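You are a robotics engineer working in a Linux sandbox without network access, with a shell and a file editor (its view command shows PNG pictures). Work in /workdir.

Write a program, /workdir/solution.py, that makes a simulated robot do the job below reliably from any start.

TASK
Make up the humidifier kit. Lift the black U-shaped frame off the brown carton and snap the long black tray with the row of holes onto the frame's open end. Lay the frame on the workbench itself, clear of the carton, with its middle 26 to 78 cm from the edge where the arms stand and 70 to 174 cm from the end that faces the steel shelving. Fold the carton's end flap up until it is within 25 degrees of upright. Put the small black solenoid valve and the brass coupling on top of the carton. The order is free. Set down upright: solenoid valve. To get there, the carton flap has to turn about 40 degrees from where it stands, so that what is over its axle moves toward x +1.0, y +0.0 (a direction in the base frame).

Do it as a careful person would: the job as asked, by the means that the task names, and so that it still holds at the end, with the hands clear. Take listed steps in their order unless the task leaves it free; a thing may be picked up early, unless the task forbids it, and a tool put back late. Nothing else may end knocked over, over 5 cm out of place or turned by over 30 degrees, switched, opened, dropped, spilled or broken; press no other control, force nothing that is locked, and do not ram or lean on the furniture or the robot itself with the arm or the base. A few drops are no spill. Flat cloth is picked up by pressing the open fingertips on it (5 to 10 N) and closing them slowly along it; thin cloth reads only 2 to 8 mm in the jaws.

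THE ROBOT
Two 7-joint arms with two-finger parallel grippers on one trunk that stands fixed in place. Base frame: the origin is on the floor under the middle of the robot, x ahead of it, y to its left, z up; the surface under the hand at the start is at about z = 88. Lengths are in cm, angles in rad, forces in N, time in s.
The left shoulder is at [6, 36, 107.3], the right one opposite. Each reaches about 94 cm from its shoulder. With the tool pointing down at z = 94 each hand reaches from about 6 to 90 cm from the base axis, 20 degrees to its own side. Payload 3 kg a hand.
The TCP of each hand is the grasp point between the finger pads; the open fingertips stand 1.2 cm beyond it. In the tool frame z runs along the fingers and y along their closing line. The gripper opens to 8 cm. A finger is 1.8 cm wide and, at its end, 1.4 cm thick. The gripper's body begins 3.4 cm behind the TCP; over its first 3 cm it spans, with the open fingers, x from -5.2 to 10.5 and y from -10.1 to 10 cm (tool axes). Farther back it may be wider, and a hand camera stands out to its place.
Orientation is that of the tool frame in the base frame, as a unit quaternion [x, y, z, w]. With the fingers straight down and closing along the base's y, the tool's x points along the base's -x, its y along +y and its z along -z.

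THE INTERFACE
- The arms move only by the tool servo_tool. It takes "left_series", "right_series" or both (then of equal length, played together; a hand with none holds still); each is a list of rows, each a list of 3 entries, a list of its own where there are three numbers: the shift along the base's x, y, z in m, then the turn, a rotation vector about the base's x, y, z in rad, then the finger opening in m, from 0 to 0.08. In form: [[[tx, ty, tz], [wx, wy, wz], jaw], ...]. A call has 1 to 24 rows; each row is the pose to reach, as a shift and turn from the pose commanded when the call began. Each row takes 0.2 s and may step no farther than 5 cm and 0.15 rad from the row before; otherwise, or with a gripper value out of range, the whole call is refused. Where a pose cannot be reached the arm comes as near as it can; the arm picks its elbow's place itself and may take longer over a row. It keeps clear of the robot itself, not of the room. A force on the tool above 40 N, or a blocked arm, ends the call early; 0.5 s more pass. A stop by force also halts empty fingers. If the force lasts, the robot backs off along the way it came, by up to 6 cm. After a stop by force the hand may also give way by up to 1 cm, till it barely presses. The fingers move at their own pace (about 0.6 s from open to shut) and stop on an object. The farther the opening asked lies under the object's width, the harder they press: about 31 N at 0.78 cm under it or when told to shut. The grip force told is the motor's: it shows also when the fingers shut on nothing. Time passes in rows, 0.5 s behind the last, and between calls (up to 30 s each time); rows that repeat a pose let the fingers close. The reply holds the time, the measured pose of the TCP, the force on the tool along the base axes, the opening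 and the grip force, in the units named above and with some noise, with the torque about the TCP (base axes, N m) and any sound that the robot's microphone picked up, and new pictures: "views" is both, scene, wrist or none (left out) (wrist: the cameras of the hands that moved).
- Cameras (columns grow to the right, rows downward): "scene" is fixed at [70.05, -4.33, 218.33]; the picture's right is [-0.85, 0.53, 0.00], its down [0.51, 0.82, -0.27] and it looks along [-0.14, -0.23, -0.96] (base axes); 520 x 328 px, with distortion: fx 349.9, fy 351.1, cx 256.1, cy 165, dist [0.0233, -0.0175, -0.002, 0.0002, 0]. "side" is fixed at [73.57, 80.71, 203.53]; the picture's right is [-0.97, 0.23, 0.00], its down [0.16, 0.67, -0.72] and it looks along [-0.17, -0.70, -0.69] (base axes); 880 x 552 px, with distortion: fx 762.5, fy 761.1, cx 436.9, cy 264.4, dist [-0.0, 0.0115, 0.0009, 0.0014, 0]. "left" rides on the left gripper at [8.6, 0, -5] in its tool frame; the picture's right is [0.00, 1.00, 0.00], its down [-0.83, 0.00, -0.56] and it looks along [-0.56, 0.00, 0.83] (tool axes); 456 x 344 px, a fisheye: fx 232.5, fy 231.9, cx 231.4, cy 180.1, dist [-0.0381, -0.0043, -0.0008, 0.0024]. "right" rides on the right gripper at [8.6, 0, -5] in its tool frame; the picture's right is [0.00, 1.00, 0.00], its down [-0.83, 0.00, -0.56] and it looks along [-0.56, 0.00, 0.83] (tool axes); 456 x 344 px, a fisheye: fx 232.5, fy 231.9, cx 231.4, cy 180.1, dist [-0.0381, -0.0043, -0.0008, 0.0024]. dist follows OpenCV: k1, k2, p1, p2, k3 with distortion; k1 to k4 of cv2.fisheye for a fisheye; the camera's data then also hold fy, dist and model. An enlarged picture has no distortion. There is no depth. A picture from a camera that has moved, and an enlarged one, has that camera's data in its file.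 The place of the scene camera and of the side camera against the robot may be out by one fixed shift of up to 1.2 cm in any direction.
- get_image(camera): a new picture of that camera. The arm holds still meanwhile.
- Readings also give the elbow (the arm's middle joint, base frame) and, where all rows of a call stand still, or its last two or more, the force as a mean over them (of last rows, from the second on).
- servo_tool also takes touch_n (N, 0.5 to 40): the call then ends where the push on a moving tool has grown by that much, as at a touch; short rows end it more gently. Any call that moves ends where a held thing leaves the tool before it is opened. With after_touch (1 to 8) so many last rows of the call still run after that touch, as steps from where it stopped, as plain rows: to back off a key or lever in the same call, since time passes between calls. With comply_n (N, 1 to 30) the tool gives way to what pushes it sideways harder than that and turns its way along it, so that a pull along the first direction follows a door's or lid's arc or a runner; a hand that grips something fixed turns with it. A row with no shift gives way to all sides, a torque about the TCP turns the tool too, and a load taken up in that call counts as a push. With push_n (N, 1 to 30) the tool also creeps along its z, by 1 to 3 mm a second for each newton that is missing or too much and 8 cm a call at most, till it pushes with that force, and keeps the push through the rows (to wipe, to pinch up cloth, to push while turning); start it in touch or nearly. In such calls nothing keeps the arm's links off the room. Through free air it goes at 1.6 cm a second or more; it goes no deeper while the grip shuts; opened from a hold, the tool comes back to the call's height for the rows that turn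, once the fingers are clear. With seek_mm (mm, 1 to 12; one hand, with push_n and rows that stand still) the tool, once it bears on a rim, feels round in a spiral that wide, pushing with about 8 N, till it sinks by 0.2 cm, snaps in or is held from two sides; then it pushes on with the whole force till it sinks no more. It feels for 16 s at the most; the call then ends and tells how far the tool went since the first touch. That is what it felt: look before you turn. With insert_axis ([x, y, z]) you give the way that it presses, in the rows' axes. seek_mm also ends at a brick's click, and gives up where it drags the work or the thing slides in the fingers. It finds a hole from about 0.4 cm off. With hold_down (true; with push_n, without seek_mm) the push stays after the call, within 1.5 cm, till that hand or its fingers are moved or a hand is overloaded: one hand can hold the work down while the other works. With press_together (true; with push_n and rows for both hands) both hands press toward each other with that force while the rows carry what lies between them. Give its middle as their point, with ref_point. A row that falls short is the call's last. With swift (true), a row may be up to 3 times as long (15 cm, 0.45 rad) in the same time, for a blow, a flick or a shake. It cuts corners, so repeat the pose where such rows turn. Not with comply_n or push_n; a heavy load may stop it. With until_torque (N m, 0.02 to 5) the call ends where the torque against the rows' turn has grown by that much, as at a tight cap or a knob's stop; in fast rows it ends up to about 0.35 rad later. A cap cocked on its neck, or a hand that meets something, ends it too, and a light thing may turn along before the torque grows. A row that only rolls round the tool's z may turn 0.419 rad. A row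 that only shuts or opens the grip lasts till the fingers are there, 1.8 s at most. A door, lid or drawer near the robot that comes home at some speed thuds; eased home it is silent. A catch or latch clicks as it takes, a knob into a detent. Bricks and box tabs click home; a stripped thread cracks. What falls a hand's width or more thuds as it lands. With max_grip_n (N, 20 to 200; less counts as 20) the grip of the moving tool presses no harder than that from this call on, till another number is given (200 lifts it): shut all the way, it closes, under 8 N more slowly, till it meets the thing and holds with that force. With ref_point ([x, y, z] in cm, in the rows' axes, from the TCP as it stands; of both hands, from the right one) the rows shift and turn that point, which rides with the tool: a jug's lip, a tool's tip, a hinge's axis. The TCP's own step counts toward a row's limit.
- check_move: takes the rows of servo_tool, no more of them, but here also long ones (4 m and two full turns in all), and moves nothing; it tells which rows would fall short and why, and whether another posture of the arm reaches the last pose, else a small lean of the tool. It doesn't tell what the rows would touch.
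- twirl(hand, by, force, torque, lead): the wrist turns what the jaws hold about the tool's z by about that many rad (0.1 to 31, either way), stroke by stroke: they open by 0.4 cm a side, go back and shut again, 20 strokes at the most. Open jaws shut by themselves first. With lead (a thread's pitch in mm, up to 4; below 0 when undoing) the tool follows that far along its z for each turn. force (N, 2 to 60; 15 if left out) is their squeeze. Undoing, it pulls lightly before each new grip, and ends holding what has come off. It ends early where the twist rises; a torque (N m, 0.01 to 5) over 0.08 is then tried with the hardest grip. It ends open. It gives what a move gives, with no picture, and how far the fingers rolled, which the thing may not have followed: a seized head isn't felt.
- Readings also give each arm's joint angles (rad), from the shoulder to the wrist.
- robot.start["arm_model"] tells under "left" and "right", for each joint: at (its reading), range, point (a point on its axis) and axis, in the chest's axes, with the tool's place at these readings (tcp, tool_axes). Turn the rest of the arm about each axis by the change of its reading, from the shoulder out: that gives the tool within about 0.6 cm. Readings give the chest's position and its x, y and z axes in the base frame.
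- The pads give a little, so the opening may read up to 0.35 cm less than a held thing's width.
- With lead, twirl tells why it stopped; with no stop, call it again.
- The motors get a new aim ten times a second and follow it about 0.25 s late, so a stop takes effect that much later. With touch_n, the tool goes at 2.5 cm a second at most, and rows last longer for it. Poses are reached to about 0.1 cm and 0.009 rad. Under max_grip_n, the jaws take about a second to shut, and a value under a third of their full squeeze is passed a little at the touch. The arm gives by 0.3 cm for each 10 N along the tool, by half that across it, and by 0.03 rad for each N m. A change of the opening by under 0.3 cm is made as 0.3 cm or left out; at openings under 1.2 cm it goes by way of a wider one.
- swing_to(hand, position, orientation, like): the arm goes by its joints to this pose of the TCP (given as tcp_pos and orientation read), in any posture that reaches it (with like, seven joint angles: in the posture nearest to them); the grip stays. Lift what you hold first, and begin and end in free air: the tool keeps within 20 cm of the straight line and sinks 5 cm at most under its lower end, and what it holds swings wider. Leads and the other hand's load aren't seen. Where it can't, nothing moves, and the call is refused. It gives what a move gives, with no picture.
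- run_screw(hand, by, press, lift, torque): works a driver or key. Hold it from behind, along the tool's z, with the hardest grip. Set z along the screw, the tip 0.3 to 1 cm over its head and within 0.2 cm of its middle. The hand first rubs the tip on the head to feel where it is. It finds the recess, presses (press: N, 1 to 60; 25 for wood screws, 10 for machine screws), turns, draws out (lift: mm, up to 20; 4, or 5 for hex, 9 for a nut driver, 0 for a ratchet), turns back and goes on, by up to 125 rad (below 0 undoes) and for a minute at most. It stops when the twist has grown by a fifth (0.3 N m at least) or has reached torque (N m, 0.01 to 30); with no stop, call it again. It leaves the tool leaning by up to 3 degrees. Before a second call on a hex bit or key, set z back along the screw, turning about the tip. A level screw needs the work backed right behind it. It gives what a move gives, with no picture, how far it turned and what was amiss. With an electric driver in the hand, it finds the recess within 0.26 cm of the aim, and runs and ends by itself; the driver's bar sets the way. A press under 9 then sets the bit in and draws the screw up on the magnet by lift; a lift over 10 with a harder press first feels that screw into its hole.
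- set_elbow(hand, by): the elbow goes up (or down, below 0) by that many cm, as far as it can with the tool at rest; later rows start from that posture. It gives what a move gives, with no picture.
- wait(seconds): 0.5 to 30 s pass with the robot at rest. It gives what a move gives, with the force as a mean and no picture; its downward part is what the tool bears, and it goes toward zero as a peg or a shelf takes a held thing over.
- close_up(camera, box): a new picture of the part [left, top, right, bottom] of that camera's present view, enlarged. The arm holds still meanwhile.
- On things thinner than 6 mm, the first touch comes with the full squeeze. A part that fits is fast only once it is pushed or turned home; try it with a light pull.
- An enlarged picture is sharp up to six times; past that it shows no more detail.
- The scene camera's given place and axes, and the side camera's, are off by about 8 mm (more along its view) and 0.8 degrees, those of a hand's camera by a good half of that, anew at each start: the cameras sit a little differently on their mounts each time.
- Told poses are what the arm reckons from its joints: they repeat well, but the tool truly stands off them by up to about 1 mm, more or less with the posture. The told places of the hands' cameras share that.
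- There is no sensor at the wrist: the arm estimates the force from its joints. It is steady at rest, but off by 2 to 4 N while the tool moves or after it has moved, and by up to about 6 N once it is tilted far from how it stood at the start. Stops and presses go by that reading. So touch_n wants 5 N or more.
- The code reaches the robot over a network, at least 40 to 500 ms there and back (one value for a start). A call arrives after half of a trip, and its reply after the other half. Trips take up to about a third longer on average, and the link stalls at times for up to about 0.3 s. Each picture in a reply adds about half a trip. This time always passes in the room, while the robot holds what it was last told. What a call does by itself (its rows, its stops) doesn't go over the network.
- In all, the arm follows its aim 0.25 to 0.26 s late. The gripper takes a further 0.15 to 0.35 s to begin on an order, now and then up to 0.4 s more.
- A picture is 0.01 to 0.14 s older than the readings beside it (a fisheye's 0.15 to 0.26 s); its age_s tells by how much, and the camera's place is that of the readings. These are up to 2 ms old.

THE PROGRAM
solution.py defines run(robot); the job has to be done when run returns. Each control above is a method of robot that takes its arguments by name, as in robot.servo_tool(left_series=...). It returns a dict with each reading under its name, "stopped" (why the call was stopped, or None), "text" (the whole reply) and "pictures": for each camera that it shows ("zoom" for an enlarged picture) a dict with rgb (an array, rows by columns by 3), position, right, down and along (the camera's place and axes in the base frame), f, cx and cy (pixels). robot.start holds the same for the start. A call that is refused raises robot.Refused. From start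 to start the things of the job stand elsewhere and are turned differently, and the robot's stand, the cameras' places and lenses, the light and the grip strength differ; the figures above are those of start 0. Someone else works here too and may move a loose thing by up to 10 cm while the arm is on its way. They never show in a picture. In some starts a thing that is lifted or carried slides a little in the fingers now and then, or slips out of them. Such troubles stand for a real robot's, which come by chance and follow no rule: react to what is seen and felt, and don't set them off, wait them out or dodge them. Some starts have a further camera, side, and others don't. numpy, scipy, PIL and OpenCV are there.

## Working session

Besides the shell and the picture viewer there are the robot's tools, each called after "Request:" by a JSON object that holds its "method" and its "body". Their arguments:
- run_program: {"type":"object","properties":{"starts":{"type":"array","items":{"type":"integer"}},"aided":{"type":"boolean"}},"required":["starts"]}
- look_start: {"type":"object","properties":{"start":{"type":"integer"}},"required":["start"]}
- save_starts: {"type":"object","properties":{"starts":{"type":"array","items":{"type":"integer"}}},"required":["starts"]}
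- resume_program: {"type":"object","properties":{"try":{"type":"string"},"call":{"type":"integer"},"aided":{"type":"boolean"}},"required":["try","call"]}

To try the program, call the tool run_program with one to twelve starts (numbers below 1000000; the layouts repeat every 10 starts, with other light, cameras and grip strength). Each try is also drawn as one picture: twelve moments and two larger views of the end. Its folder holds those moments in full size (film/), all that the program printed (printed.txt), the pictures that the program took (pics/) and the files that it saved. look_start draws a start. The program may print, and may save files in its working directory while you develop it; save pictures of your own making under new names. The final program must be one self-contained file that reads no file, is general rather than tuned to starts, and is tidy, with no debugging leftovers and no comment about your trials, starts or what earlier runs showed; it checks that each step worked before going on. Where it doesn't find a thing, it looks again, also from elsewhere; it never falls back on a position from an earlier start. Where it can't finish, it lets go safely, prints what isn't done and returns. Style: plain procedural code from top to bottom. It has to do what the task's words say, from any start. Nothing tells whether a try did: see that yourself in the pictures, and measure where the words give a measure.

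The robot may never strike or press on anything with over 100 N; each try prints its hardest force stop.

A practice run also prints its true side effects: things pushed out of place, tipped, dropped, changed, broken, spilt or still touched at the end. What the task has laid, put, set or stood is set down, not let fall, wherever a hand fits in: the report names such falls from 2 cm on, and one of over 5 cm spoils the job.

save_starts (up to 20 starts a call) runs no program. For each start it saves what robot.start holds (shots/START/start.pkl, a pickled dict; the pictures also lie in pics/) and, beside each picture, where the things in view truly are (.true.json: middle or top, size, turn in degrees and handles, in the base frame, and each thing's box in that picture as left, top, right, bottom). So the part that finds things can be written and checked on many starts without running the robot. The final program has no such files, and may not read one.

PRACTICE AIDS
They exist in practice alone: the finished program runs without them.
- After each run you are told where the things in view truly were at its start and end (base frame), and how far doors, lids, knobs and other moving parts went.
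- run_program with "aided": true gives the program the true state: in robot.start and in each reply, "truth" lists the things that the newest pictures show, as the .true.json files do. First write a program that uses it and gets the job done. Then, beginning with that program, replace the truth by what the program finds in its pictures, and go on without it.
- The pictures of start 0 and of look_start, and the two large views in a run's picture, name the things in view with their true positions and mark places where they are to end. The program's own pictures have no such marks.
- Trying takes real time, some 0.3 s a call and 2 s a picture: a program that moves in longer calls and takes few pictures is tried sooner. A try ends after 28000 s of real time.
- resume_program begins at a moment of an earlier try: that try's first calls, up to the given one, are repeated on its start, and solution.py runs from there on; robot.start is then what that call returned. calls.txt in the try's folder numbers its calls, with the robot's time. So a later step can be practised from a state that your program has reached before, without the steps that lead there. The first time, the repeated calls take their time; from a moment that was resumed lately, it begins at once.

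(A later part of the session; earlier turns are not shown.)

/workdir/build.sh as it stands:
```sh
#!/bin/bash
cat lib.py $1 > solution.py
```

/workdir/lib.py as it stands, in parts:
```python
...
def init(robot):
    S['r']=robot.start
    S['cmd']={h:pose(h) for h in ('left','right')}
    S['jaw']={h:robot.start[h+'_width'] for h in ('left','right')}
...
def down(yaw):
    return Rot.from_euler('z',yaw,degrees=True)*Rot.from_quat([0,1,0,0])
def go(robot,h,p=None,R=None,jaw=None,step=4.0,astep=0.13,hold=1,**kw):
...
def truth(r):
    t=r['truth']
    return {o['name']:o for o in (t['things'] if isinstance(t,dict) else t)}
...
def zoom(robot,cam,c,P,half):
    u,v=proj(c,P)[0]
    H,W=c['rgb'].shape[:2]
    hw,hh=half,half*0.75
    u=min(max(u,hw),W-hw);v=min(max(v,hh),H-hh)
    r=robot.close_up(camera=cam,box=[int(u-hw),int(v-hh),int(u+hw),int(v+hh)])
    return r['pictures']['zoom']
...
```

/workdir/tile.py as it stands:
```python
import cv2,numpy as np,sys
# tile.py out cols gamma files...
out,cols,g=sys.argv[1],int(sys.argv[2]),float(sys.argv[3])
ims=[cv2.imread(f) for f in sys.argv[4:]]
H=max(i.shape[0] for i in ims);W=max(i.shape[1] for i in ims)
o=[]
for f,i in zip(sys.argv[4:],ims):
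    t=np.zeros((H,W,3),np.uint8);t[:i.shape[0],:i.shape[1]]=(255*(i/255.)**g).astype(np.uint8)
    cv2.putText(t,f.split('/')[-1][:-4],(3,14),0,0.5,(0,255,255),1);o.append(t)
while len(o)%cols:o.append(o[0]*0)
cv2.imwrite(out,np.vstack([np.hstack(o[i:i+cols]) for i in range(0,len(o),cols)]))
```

View /workdir/v/t.png

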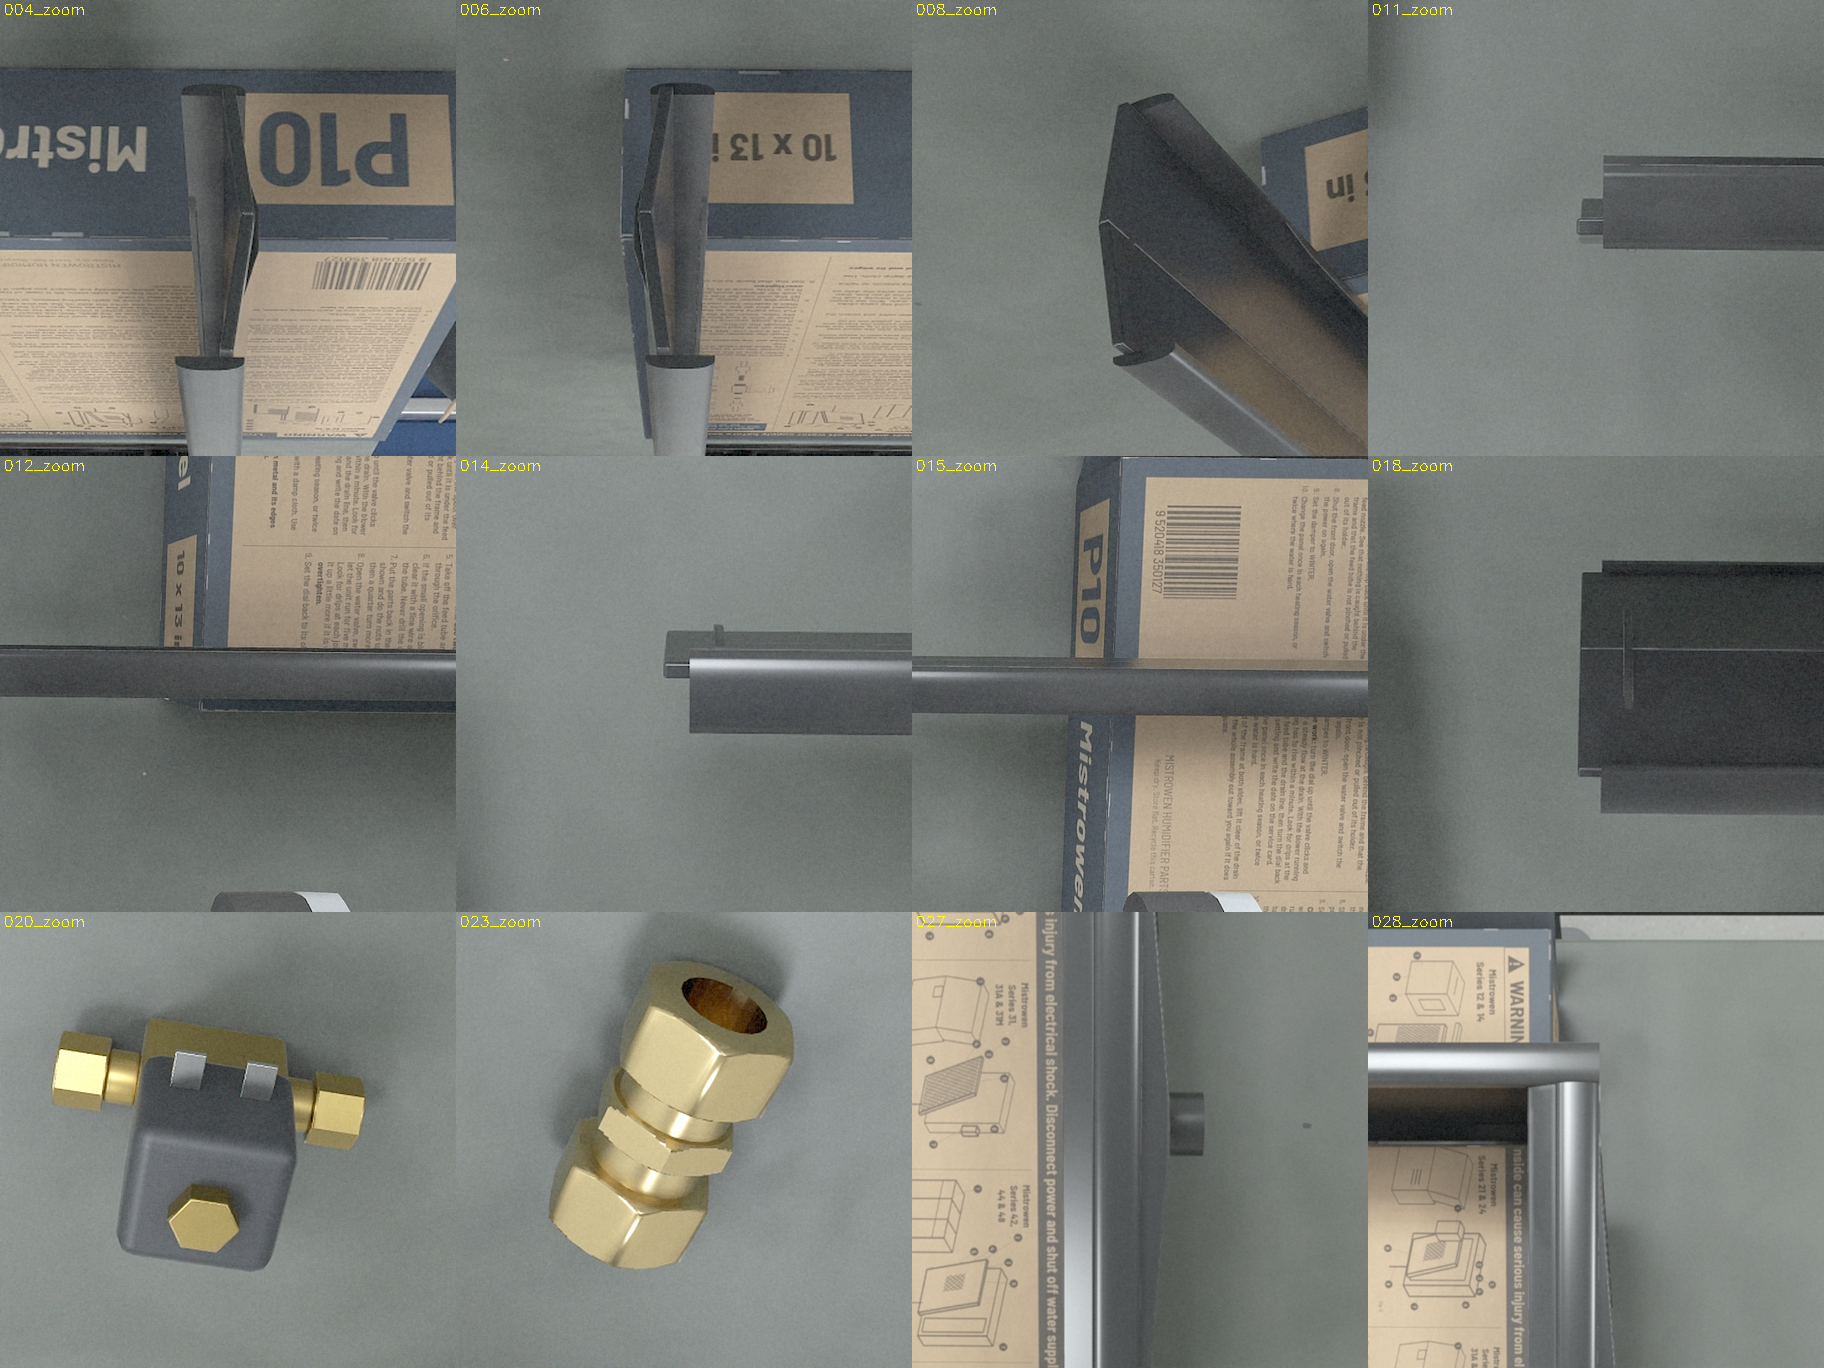

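View /workdir/v/t2.png

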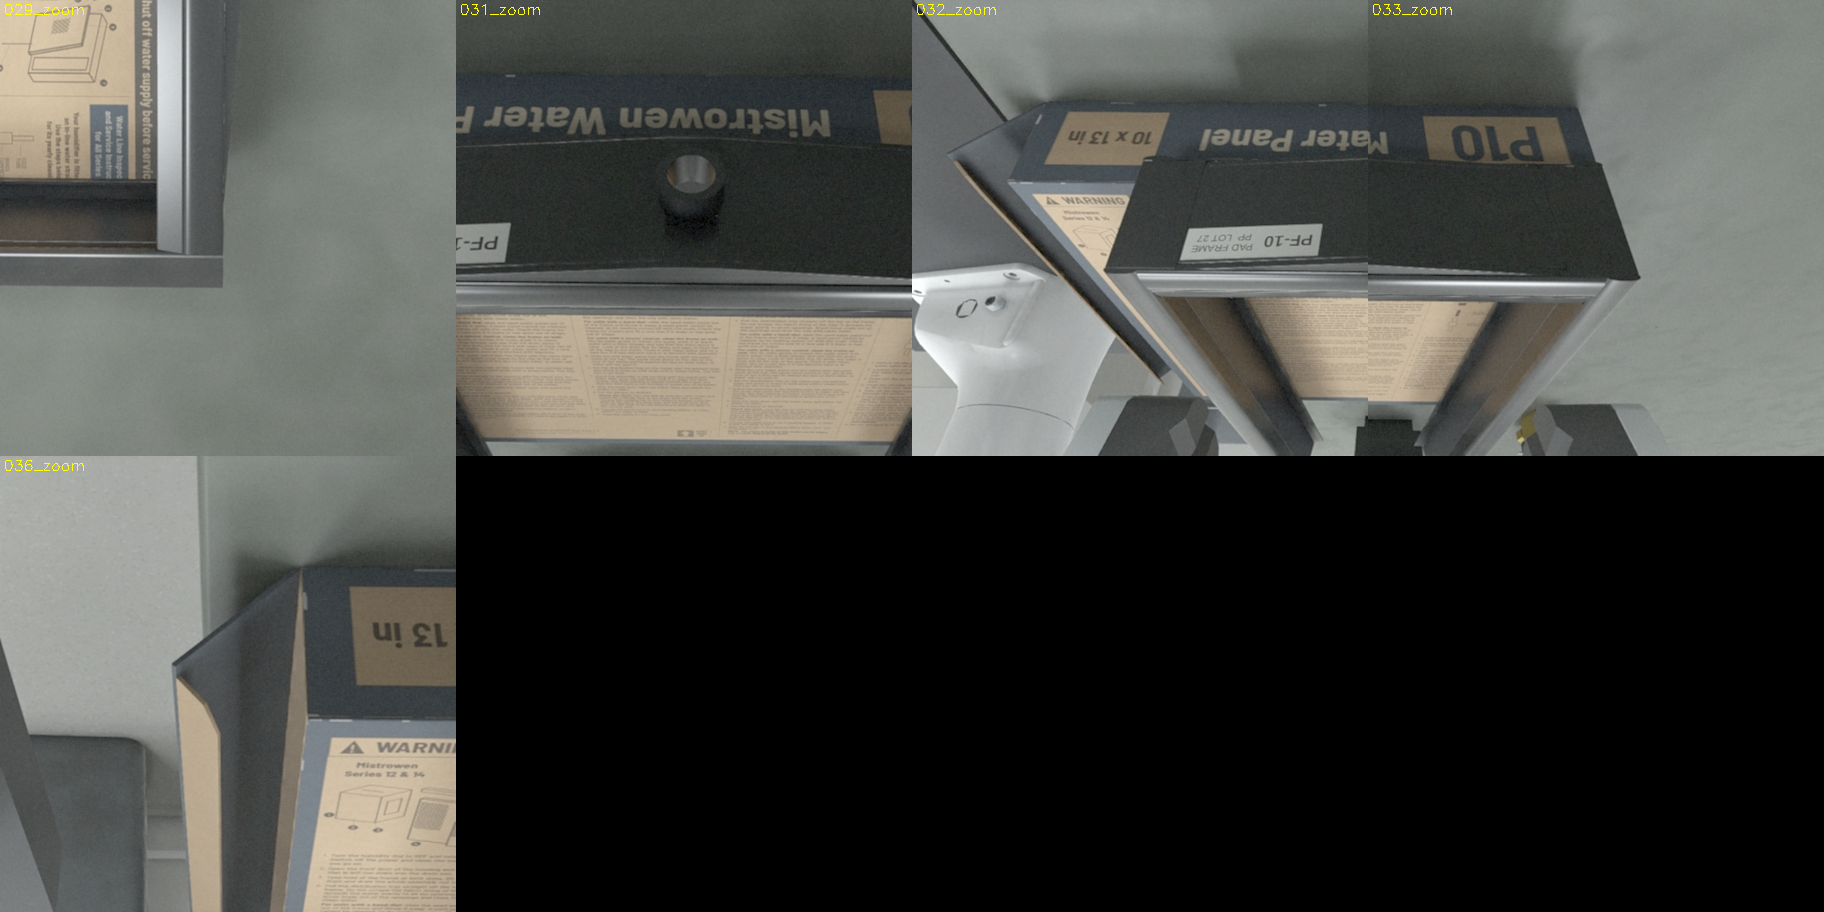

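```bash
cd /workdir; cat > meas.py <<'E'
import json,numpy as np
def cam(run,n,kind='zoom'):
    import glob
    d=json.load(open(glob.glob(f'runs/{run:03d}_*/pics/{n:03d}_{kind}.json')[0]))
    return {k:(np.array(v) if isinstance(v,list) else v) for k,v in d.items()}
def ray(c,u,v):
    d=c['right']*(u-c['cx'])/c['f']+c['down']*(v-c['cy'])/c.get('fy',c['f'])+c['along']
    return c['position'],d/np.linalg.norm(d)
def tri(*obs):
    A=np.zeros((3,3));b=np.zeros(3);rs=[]
    for run,n,u,v in obs:
        o,d=ray(cam(run,n),u%456,v%456);M=np.eye(3)-np.outer(d,d);A+=M;b+=M@o;rs.append((M,o))
    P=np.linalg.solve(A,b)
    return P.round(2),[round(float(np.linalg.norm(M@(P-o))),2) for M,o in rs]
def onp(run,n,u,v,ax,val):
    o,d=ray(cam(run,n),u%456,v%456);return (o+d*(val-o[ax])/d[ax]).round(2)
E
python3 -c "
from meas import *
print('near top rail inner',tri((3,4,176,357),(3,14,690,733),(3,18,1601,813)))
print('near top rail outer',tri((3,4,244,357),(3,14,690,659)))
print('near bottom rail outer',tri((3,4,245,89),(3,18,1602,562)))
print('near web apex outer',tri((3,4,254,211),(3,14,665,632),(3,18,1580,648)))
print('near web top outer',tri((3,4,233,349),(3,14,664,666),(3,18,1578,770)))
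print('near web top inner',tri((3,4,221,349),(3,14,665,677)))
print('far top rail inner',tri((3,6,715,357),(3,11,1603,156),(3,8,1174,347)))
print('far top rail outer',tri((3,6,647,357),(3,11,1603,247),(3,8,1114,358)))
print('far web apex in',tri((3,6,653,211),(3,8,1112,221)))
print('far web top inner',tri((3,6,674,349),(3,11,1578,219),(3,8,1125,343)))
print('far bottom rail inner',tri((3,6,715,89),(3,8,1174,95)))
print('TRAY')
print('body top corner -x,-y',tri((2,3,595,78),(2,8,767,661),(2,24,1479,750)))
print('body top corner -x,+y',tri((2,3,759,80),(2,8,744,767),(2,19,1510,194),(2,24,1685,752)))
print('flange -x,-y',tri((2,3,548,138),(2,8,726,630),(2,24,1426,795),(2,19,1554,341)))
print('flange -x,+y',tri((2,3,805,141),(2,8,697,797),(2,24,1738,797),(2,19,1563,171)))
print('tab -x,-y',tri((2,3,616,61),(2,8,778,674),(2,24,1504,737),(2,19,1497,287)))
print('tab -x,+y',tri((2,3,738,63),(2,8,760,753),(2,24,1659,739),(2,19,1496,204)))
print('skirt -x,-y',tri((2,8,690,584),(2,24,1494,643)))
print('skirt -x,+y',tri((2,19,1596,126),(2,24,1673,643)))
print('bodybot -x,-y',tri((2,8,723,598),(2,24,1492,676)))
print('bodybot -x,+y',tri((2,19,1560,133),(2,24,1676,677)))
print('body top corner +x,-y',tri((2,5,1521,338),(2,10,1493,679),(2,21,696,772)))
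print('body top corner +x,+y',tri((2,5,1650,339),(2,10,1554,765),(2,21,768,704)))
print('flange +x,-y',tri((2,5,1481,302),(2,10,1501,646),(2,21,645,784)))
print('flange +x,+y',tri((2,5,1690,303),(2,10,1604,783),(2,21,756,662)))
"

```

```text
near top rail inner (array([ 40.75, -24.56,  98.17]), [0.26, 0.26, 0.01])
near top rail outer (array([ 39.57, -24.55,  98.18]), [0.22, 0.22])
near bottom rail outer (array([ 39.67, -24.51,  92.79]), [0.13, 0.13])
near web apex outer (array([ 39.33, -24.96,  95.52]), [0.29, 0.26, 0.04])
near web top outer (array([ 39.72, -24.95,  98.11]), [0.28, 0.25, 0.03])
near web top inner (array([ 39.92, -24.93,  98.13]), [0.29, 0.29])
far top rail inner (array([ 65.13, -24.63,  98.27]), [0.33, 0.49, 0.17])
far top rail outer (array([ 66.4 , -24.63,  98.22]), [0.27, 0.39, 0.12])
far web apex in (array([ 66.58, -24.72,  95.47]), [0.03, 0.03])
far web top inner (array([ 65.95, -25.  ,  98.19]), [0.24, 0.36, 0.12])
far bottom rail inner (array([ 65.4 , -24.41,  92.82]), [0.04, 0.04])
TRAY
body top corner -x,-y (array([ 42.05, -37.45,  92.62]), [0.28, 0.33, 0.1])
body top corner -x,+y (array([ 42.  , -32.93,  92.62]), [0.21, 0.36, 0.24, 0.16])
flange -x,-y (array([ 43.39, -38.75,  92.54]), [0.19, 0.35, 0.17, 0.25])
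flange -x,+y (array([ 43.45, -31.62,  92.59]), [0.17, 0.33, 0.16, 0.27])
tab -x,-y (array([ 41.55, -36.82,  92.58]), [0.21, 0.37, 0.18, 0.23])
tab -x,+y (array([ 41.58, -33.49,  92.61]), [0.21, 0.33, 0.19, 0.26])
skirt -x,-y (array([ 42.97, -37.64,  87.66]), [0.16, 0.16])
skirt -x,+y (array([ 42.69, -32.81,  87.68]), [0.2, 0.2])
bodybot -x,-y (array([ 42.57, -37.69,  89.34]), [0.08, 0.08])
bodybot -x,+y (array([ 42.21, -32.67,  89.46]), [0.46, 0.46])
body top corner +x,-y (array([ 67.91, -37.66,  92.5 ]), [0.13, 0.2, 0.13])
body top corner +x,+y (array([ 67.91, -33.21,  92.59]), [0.1, 0.15, 0.05])
flange +x,-y (array([ 66.57, -39.06,  92.52]), [0.21, 0.43, 0.24])
flange +x,+y (array([ 66.53, -31.8 ,  92.41]), [0.08, 0.24, 0.17])
```

```bash
cd /workdir; cat > ba.py <<'E'
from meas import *
from scipy.optimize import least_squares
from scipy.spatial.transform import Rotation as Rot
O={
'near top rail inner':((3,4,176,357),(3,14,690,733),(3,18,1601,813)),
'near top rail outer':((3,4,244,357),(3,14,690,659)),
'near bottom rail outer':((3,4,245,89),(3,18,1602,562)),
'near web apex outer':((3,4,254,211),(3,14,665,632),(3,18,1580,648)),
'near web top outer':((3,4,233,349),(3,14,664,666),(3,18,1578,770)),
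'near web top inner':((3,4,221,349),(3,14,665,677)),
'far top rail inner':((3,6,715,357),(3,11,1603,156),(3,8,1174,347)),
'far top rail outer':((3,6,647,357),(3,11,1603,247),(3,8,1114,358)),
'far web top inner':((3,6,674,349),(3,11,1578,219),(3,8,1125,343)),
'far bottom rail inner':((3,6,715,89),(3,8,1174,95)),
'body top corner -x,-y':((2,3,595,78),(2,8,767,661),(2,24,1479,750)),
'body top corner -x,+y':((2,3,759,80),(2,8,744,767),(2,19,1510,194),(2,24,1685,752)),
'flange -x,-y':((2,3,548,138),(2,8,726,630),(2,24,1426,795),(2,19,1554,341)),
'flange -x,+y':((2,3,805,141),(2,8,697,797),(2,24,1738,797),(2,19,1563,171)),
'tab -x,-y':((2,3,616,61),(2,8,778,674),(2,24,1504,737),(2,19,1497,287)),
'tab -x,+y':((2,3,738,63),(2,8,760,753),(2,24,1659,739),(2,19,1496,204)),
'skirt -x,-y':((2,8,690,584),(2,24,1494,643)),
'skirt -x,+y':((2,19,1596,126),(2,24,1673,643)),
'bodybot -x,-y':((2,8,723,598),(2,24,1492,676)),
'bodybot -x,+y':((2,19,1560,133),(2,24,1676,677)),
'body top corner +x,-y':((2,5,1521,338),(2,10,1493,679),(2,21,696,772)),
'body top corner +x,+y':((2,5,1650,339),(2,10,1554,765),(2,21,768,704)),
'flange +x,-y':((2,5,1481,302),(2,10,1501,646),(2,21,645,784)),
'flange +x,+y':((2,5,1690,303),(2,10,1604,783),(2,21,756,662))}
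C={(o[0],o[1]):cam(o[0],o[1]) for v in O.values() for o in v}
def fix(c,x):
    M=np.c_[c['right'],c['down'],c['along']];N=M@Rot.from_rotvec(x[3:6]).as_matrix()
    return dict(c,position=c['position']+M@x[:3],right=N[:,0],down=N[:,1],along=N[:,2])
def solve(x):
    res=[];Ps={}
    for k,obs in O.items():
        A=np.zeros((3,3));b=np.zeros(3);rs=[]
        for r,n,u,v in obs:
            o,d=ray(fix(C[r,n],x),u%456,v%456);M=np.eye(3)-np.outer(d,d);A+=M;b+=M@o;rs.append((M,o))
        P=np.linalg.solve(A,b);rr=[M@(P-o) for M,o in rs];Ps[k]=(P,[np.linalg.norm(a) for a in rr]);res+=rr
    return np.concatenate(res),Ps
f=least_squares(lambda x:np.r_[solve(x)[0],x[:3]*0.05,x[3:]*2],np.zeros(6),loss='soft_l1',f_scale=0.05)
X=f.x
if __name__=='__main__':
    print(X[:3],np.degrees(X[3:]))
    for k,(P,r) in solve(X)[1].items(): print(k,P.round(2),np.round(r,2))
    for nm,a in dict(napin=(3,4,243,211),napout=(3,4,254,211),fapin=(3,6,653,211),fapout=(3,6,640,211),nbin=(3,4,222,91),fbin=(3,6,674,90)).items():
        o,d=ray(fix(cam(*a[:2]),X),a[2]%456,a[3]%456);print(nm,(o+d*(-24.6-o[1])/d[1]).round(2))
E
python3 ba.py
```

```text
[0.16061525 0.33016963 0.01932664] [-0.01494454  0.23856521 -0.32016223]
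near top rail inner [ 40.77 -24.31  98.52] [0.05 0.   0.05]
near top rail outer [ 39.6  -24.32  98.49] [0.07 0.07]
near bottom rail outer [ 39.55 -24.31  93.2 ] [0.05 0.05]
near web apex outer [ 39.38 -24.72  95.86] [0.04 0.02 0.04]
near web top outer [ 39.76 -24.7   98.46] [0.04 0.02 0.02]
near web top inner [ 39.94 -24.69  98.43] [0. 0.]
far top rail inner [ 65.11 -24.36  98.54] [0.09 0.14 0.07]
far top rail outer [ 66.37 -24.34  98.51] [0.03 0.05 0.02]
far web top inner [ 65.93 -24.71  98.46] [0.01 0.02 0.02]
far bottom rail inner [ 65.17 -24.29  93.18] [0.01 0.01]
body top corner -x,-y [ 42.21 -37.27  92.93] [0.03 0.04 0.02]
body top corner -x,+y [ 42.21 -32.86  93.  ] [0.01 0.03 0.03 0.04]
flange -x,-y [ 43.64 -38.6   92.92] [0.01 0.01 0.   0.02]
flange -x,+y [ 43.63 -31.56  92.98] [0.05 0.01 0.04 0.04]
tab -x,-y [ 41.8  -36.71  92.96] [0.03 0.03 0.01 0.02]
tab -x,+y [ 41.8  -33.43  92.99] [0.02 0.02 0.01 0.01]
skirt -x,-y [ 42.95 -37.45  88.15] [0.02 0.02]
skirt -x,+y [ 42.97 -32.74  88.06] [0.01 0.01]
bodybot -x,-y [ 42.55 -37.51  89.8 ] [0.21 0.21]
bodybot -x,+y [ 42.5  -32.61  89.82] [0.24 0.24]
body top corner +x,-y [ 67.78 -37.31  92.98] [0.06 0.06 0.04]
body top corner +x,+y [ 67.71 -32.94  93.12] [0.03 0.09 0.08]
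flange +x,-y [ 66.48 -38.7   92.99] [0.1  0.18 0.08]
flange +x,+y [ 66.34 -31.56  92.95] [0.05 0.01 0.04]
napin [ 39.55 -24.6   95.79]
napout [ 39.35 -24.6   95.79]
fapin [ 66.33 -24.6   95.81]
fapout [ 66.57 -24.6   95.82]
nbin [ 39.96 -24.6   93.35]
fbin [ 65.96 -24.6   93.34]
```

```bash
cd /workdir; python3 -c "
from meas import *
for nm,n,u,v,z in [('inner lip',27,1064,1130,98.4),('lip/rail',27,1093,1130,98.6),('rail out',27,1146,1130,98.5),('apex',27,1170,1125,98.0),('spout end',27,1204,1125,96.8),('spout s1',27,1190,1093,95.85),('spout s2',27,1190,1155,95.85),
 ('near rail end out',28,1599,1043,98.5),('near rail in',28,1530,1085,98.5),('far rail out',29,223,287,98.5),('far rail in',29,158,253,98.5),('carton corner',28,1555,930,93)]:
    print(nm,onp(3,n,u,v,2,z))
print(tri((3,28,1599,1043),(3,32,1105,270)))
print(tri((3,29,223,287),(3,33,1640,279)))
print(tri((3,28,1555,930),(3,32,1010,183),(3,36,308,718)))
print(tri((3,27,1170,1125),(3,31,692,266)))
print(tri((3,27,1204,1125),(3,31,692,197)))
"
python3 - <<'E'
import cv2,numpy as np
ims=[cv2.resize((255*(cv2.imread(f'/workdir/runs/003_start0/pics/{n:03d}_zoom.png')/255.)**0.5).astype(np.uint8),None,fx=2,fy=2,interpolation=cv2.INTER_CUBIC) for n in (27,31)]
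cv2.imwrite('/workdir/v/t.png',np.hstack(ims))
E
```

```text
inner lip [52.41 11.05 98.4 ]
lip/rail [52.4  11.87 98.6 ]
rail out [52.41 13.32 98.5 ]
apex [52.31 13.99 98.  ]
spout end [52.38 15.03 96.8 ]
spout s1 [51.47 14.66 95.85]
spout s2 [53.37 14.67 95.85]
near rail end out [39.32 13.26 98.5 ]
near rail in [40.53 11.16 98.5 ]
far rail out [65.34 13.07 98.5 ]
far rail in [64.17 10.96 98.5 ]
carton corner [32.63 11.65 93.  ]
(array([39.41, 13.14, 97.7 ]), [0.44, 0.44])
(array([66.05, 13.11, 97.83]), [0.25, 0.25])
(array([32.85, 11.46, 92.33]), [0.57, 0.56, 0.0])
(array([52.73, 13.99, 97.6 ]), [0.4, 0.4])
(array([52.79, 15.07, 95.94]), [0.35, 0.35])
```

View /workdir/v/t.png

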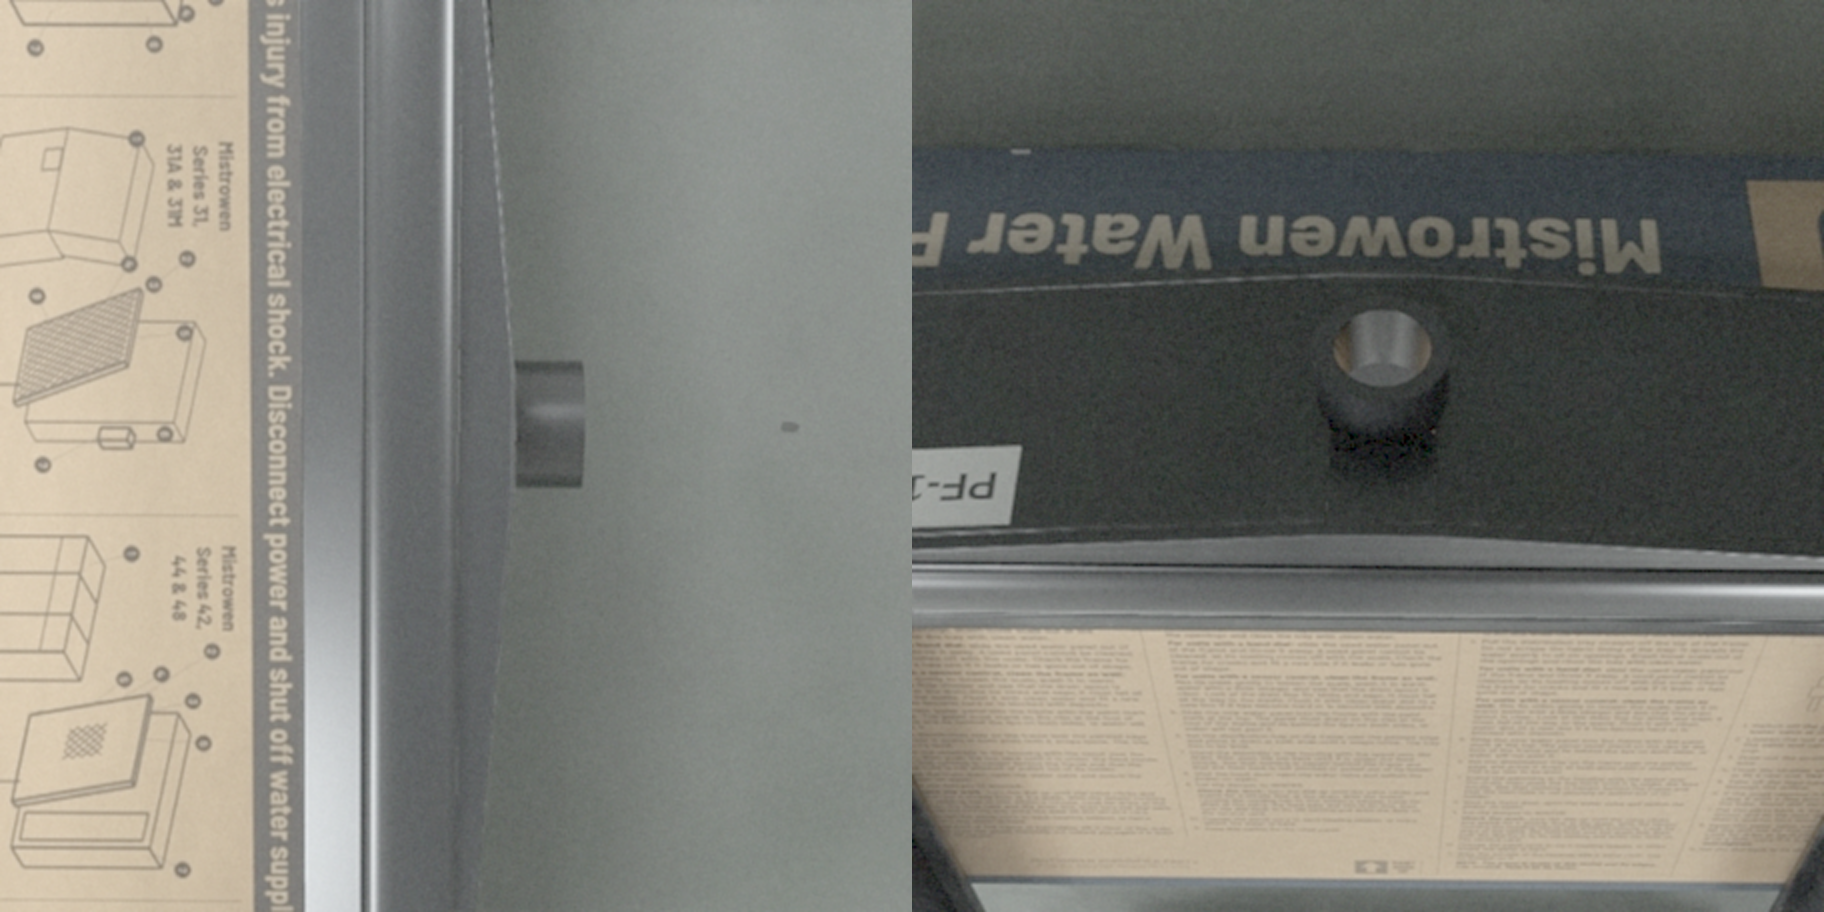

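```bash
cd /workdir; cat >> lib.py <<'E'
def rep(tag,r,names=('new pad frame','clean distribution tray')):
    s=f"{tag} t={r['time']}"
    for h in ('left','right'):
        s+=f" | {h[0]} {r[h+'_tcp_pos']} F{r.get(h+'_mean force',r[h+'_wrist_force'])} T{r[h+'_torque']} w{r[h+'_width']} g{r[h+'_grasp_force']}"
    print(s)
    known=('time','left_','right_','chest','left joints','right joints')
    for l in r['text'].split('\n'):
        if not l.startswith(known): print('    >',l)
    if 'truth' in r and r.get('pictures'):
        T=truth(r)
        for n in names:
            if n in T: print('     ',n,{k:v for k,v in T[n].items() if k not in('name','size')})
def RX(a): return Rot.from_euler('x',a,degrees=True)
E
cat > e3.py <<'E'
def run(robot):
    init(robot)
    T=truth(robot.start)
    tr=np.array(T['clean distribution tray']['centre']); fr=np.array(T['new pad frame']['centre'])
    g=fr+[0,17.2,2.45]
    go(robot,'left',g+[0,0,8],down(0),6)
    rep('at',go(robot,'left',g,step=2))
    rep('grip',go(robot,'left',jaw=0,hold=3,views='both'))
    rep('lift',go(robot,'left',g+[0,0,9],step=1,hold=3,views='both'))
    go(robot,'right',tr+[0,0,12],down(0),8)
    rep('at',go(robot,'right',tr+[0,0,2.2],step=2,views='wrist'))
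    rep('grip',go(robot,'right',jaw=0,hold=3,views='both'))
    rep('lift',go(robot,'right',tr+[0,0,17],step=2,hold=3,views='both'))
    r=go(robot,'right',[fr[0],fr[1]-19.8-8,fr[2]+9],RX(90)*down(0),hold=3,views='both')
    rep('turn',r); print(r['text'])
    c=r['pictures']['side']
    e=fr+[0,-19.8,9]
    zoom(robot,'side',c,e+[13,0,0],74)
    zoom(robot,'side',c,e+[-13,0,0],74)
E
./build.sh e3.py
```

```text
(no output)
```

Request:
{"method": "run_program", "body": {"starts": [0], "aided": true}}

```text
start 0: the program crashed; ended at 20 s after 9 calls; force stops 0; side effects: water tray tipped; pad frame is still touched; picture: runs/004_start0/film.png
truly, at the start (base frame, cm): new pad frame middle [53.0, -4.8, 95.8], turned 180.0 degrees; grey workbench top [82.0, -35.0, 88.0], turned -90.0 degrees; carton flap middle [31.1, -2.0, 89.7], turned to 45.0 degrees (shut 0.0, open 170.0); brass coupling middle [67.0, -82.8, 89.4], turned 117.0 degrees; water panel carton middle [50.1, -2.0, 90.5], turned 0.0 degrees; solenoid valve middle [78.6, -31.0, 90.9], turned 80.0 degrees; clean distribution tray middle [55.0, -35.0, 90.5], turned 0.0 degrees; tuck tongue middle [30.1, -2.0, 91.9], turned to -0.0 degrees (shut 0.0, open 95.0)
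truly, at the end (base frame, cm): new pad frame middle [53.0, -4.7, 104.7], turned 180.0 degrees; grey workbench top [82.0, -35.0, 88.0], turned -90.0 degrees; carton flap middle [31.1, -2.0, 89.7], turned to 45.0 degrees (shut 0.0, open 170.0); brass coupling middle [67.0, -82.8, 89.4], turned 117.0 degrees; water panel carton middle [50.1, -2.0, 90.5], turned 0.0 degrees; solenoid valve middle [78.6, -31.0, 90.9], turned 80.0 degrees; clean distribution tray middle [53.9, -43.9, 90.9], turned 0.0 degrees; tuck tongue middle [30.1, -2.0, 91.9], turned to -0.0 degrees (shut 0.0, open 95.0); ink pad middle [65.4, 48.5, 88.6], turned -90.0 degrees
truly, parts that move: carton flap turns from 0 (shut) to 170 (open) degrees: 45 at the start, 45 to 45 on the way, 45 at the end; tuck tongue turns from 0 (shut) to 95 (open) degrees: -0 at the start, -0 to -0 on the way, -0 at the end; ink pad lid turns from 0 (shut) to 180 (open) degrees: 180 at the start, 180 to 180 on the way, 180 at the end
[-0.06, 0.07, 0.04] w7.04 g30.9
      new pad frame {'centre': [53.0, -4.7, 104.7], 'yaw': 180.0, 'tilt': 90, 'foot_top_z': [101.8, 107.7]}
      clean distribution tray {'centre': [55.0, -34.9, 90.5], 'yaw': 0.0, 'tilt': 0, 'foot_top_z': [88.0, 93.0]}
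STOPPED stopped in row 11 (right hand): the held thing left the tool; the commanded pose is now the measured one
lift t=16.3 | l [53.01, 12.44, 107.24] F[-1.08, 0.72, -0.79] T[0.17, -0.15, 0.06] w3.04 g31.3 | r [55.0, -34.97, 107.51] F[-0.28, -0.18, 1.72] T[-0.03, 0.11, 0.03] w6.04 g0.1
    > heard: thud
    > stopped in row 11 (right hand): the held thing left the tool; the commanded pose is now the measured one
      new pad frame {'centre': [53.0, -4.7, 104.7], 'yaw': 180.0, 'tilt': 90, 'foot_top_z': [101.8, 107.7]}
      clean distribution tray {'centre': [53.8, -43.5, 90.9], 'yaw': 0.0, 'tilt': 75, 'foot_top_z': [86.9, 95.0]}
turn t=20.2 | l [53.01, 12.44, 107.24] F[-0.31, -0.19, -0.81] T[0.16, 0.03, 0.17] w3.04 g31.4 | r [53.01, -32.61, 104.79] F[-0.13, -1.6, 0.48] T[0.18, 0.26, 0.0] w0.0 g23.9
      new pad frame {'centre': [53.0, -4.7, 104.7], 'yaw': 180.0, 'tilt': 90, 'foot_top_z': [101.8, 107.7]}
      clean distribution tray {'centre': [53.9, -43.9, 90.9], 'yaw': 0.0, 'tilt': 76, 'foot_top_z': [86.8, 94.9]}
time: 20.2
left_tcp_pos: [53.01, 12.44, 107.24]
left_orientation: [0.0, 1.0, 0.003, 0.001]
left_wrist_force: [-0.3, -0.2, -0.9]
left_mean force: [-0.31, -0.19, -0.81]
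left_torque: [0.16, 0.03, 0.17]
left_width: 3.04
left_grasp_force: 31.4
left_joint angles: [0.363, -0.065, 0.101, 2.142, 0.002, 1.065, 0.463]
left_elbow: [11.4, 33.0, 139.42]
right_tcp_pos: [53.01, -32.61, 104.79]
right_orientation: [0.0, 0.707, 0.707, 0.0]
right_wrist_force: [-0.1, -1.9, 0.3]
right_mean force: [-0.13, -1.6, 0.48]
right_torque: [0.18, 0.26, 0.0]
right_width: 0.0
right_grasp_force: 23.9
right_joint angles: [-0.138, 0.216, -0.265, 2.25, 1.288, 1.861, -0.941]
right_elbow: [20.12, -40.21, 136.41]
right joints allow a turn about the tool's z of: [2.967, -2.618]
chest position: [-0.02, 0.01, 107.32]
chest axes: [[1.0, 0.0, 0.0], [0.0, 1.0, 0.0], [0.0, 0.0, 1.0]]
Traceback (most recent call last):
  File "solution.py", line 102, in run
    c=r['pictures']['side']
      ~~~~~~~~~~~~~^^^^^^^^
KeyError: 'side'
```

```bash
cd /workdir; head -30 runs/004_start0/printed.txt; ls runs/004_start0/pics/*.png runs/004_start0/film;  python3 tile.py v/t.png 3 0.6 $(ls runs/004_start0/pics/*{right,left}.png | grep -v 000_)
```

```text
at t=3.2 | l [52.99, 12.4, 98.27] F[-0.7, 0.0, 0.0] T[-0.1, -0.11, -0.07] w6.01 g0.0 | r [47.77, -33.14, 120.32] F[0.5, -0.6, 0.1] T[0.03, 0.09, -0.01] w8.0 g0.0
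grip t=5.2 | l [52.99, 12.4, 98.27] F[-0.66, 0.08, -0.01] T[-0.13, -0.03, -0.08] w3.04 g30.7 | r [47.77, -33.14, 120.32] F[0.54, -0.58, 0.09] T[0.04, 0.08, 0.0] w8.0 g0.0
      new pad frame {'centre': [53.0, -4.8, 95.8], 'yaw': 180.0, 'tilt': 90, 'foot_top_z': [93.0, 98.7]}
      clean distribution tray {'centre': [55.0, -35.0, 90.5], 'yaw': 0.0, 'tilt': 0, 'foot_top_z': [88.0, 93.0]}
lift t=8.3 | l [53.02, 12.43, 107.22] F[-0.18, 0.71, -1.12] T[0.17, -0.03, 0.04] w3.04 g31.2 | r [47.78, -33.13, 120.31] F[0.54, -0.66, 0.07] T[0.04, 0.08, 0.0] w8.0 g0.0
      new pad frame {'centre': [53.0, -4.7, 104.7], 'yaw': 180.0, 'tilt': 90, 'foot_top_z': [101.7, 107.7]}
      clean distribution tray {'centre': [55.0, -35.0, 90.5], 'yaw': 0.0, 'tilt': 0, 'foot_top_z': [88.0, 93.0]}
at t=12.0 | l [53.0, 12.44, 107.24] F[-1.3, 1.6, -0.7] T[0.16, -0.19, 0.09] w3.04 g30.6 | r [55.05, -34.96, 92.67] F[1.2, 0.5, 0.7] T[-0.07, 0.13, 0.06] w8.0 g0.1
      new pad frame {'centre': [53.0, -4.7, 104.7], 'yaw': 180.0, 'tilt': 90, 'foot_top_z': [101.8, 107.7]}
      clean distribution tray {'centre': [55.0, -35.0, 90.5], 'yaw': 0.0, 'tilt': 0, 'foot_top_z': [88.0, 93.0]}
grip t=13.8 | l [53.0, 12.44, 107.24] F[-1.23, 1.49, -0.71] T[0.19, -0.21, 0.09] w3.04 g30.9 | r [55.05, -34.97, 92.65] F[1.21, 0.52, 0.82] T[-0.06, 0.07, 0.04] w7.04 g30.9
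      new pad frame {'centre': [53.0, -4.7, 104.7], 'yaw': 180.0, 'tilt': 90, 'foot_top_z': [101.8, 107.7]}
      clean distribution tray {'centre': [55.0, -34.9, 90.5], 'yaw': 0.0, 'tilt': 0, 'foot_top_z': [88.0, 93.0]}
STOPPED stopped in row 11 (right hand): the held thing left the tool; the commanded pose is now the measured one
lift t=16.3 | l [53.01, 12.44, 107.24] F[-1.08, 0.72, -0.79] T[0.17, -0.15, 0.06] w3.04 g31.3 | r [55.0, -34.97, 107.51] F[-0.28, -0.18, 1.72] T[-0.03, 0.11, 0.03] w6.04 g0.1
    > heard: thud
    > stopped in row 11 (right hand): the held thing left the tool; the commanded pose is now the measured one
      new pad frame {'centre': [53.0, -4.7, 104.7], 'yaw': 180.0, 'tilt': 90, 'foot_top_z': [101.8, 107.7]}
      clean distribution tray {'centre': [53.8, -43.5, 90.9], 'yaw': 0.0, 'tilt': 75, 'foot_top_z': [86.9, 95.0]}
turn t=20.2 | l [53.01, 12.44, 107.24] F[-0.31, -0.19, -0.81] T[0.16, 0.03, 0.17] w3.04 g31.4 | r [53.01, -32.61, 104.79] F[-0.13, -1.6, 0.48] T[0.18, 0.26, 0.0] w0.0 g23.9
      new pad frame {'centre': [53.0, -4.7, 104.7], 'yaw': 180.0, 'tilt': 90, 'foot_top_z': [101.8, 107.7]}
      clean distribution tray {'centre': [53.9, -43.9, 90.9], 'yaw': 0.0, 'tilt': 76, 'foot_top_z': [86.8, 94.9]}
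time: 20.2
left_tcp_pos: [53.01, 12.44, 107.24]
left_orientation: [0.0, 1.0, 0.003, 0.001]
left_wrist_force: [-0.3, -0.2, -0.9]
left_mean force: [-0.31, -0.19, -0.81]
left_torque: [0.16, 0.03, 0.17]
left_width: 3.04
left_grasp_force: 31.4
runs/004_start0/pics/000_left.png
runs/004_start0/pics/000_right.png
runs/004_start0/pics/000_scene.png
runs/004_start0/pics/000_side.png
runs/004_start0/pics/003_left.png
runs/004_start0/pics/003_scene.png
runs/004_start0/pics/004_left.png
runs/004_start0/pics/004_scene.png
runs/004_start0/pics/006_right.png
runs/004_start0/pics/007_right.png
runs/004_start0/pics/007_scene.png
runs/004_start0/pics/008_right.png
runs/004_start0/pics/008_scene.png
runs/004_start0/pics/009_right.png
runs/004_start0/pics/009_scene.png

runs/004_start0/film:
00_0s.png
01_5s.png
02_5s.png
03_8s.png
04_8s.png
05_14s.png
06_14s.png
07_16s.png
08_16s.png
09_20s.png
10_20s.png
11_20s.png
```

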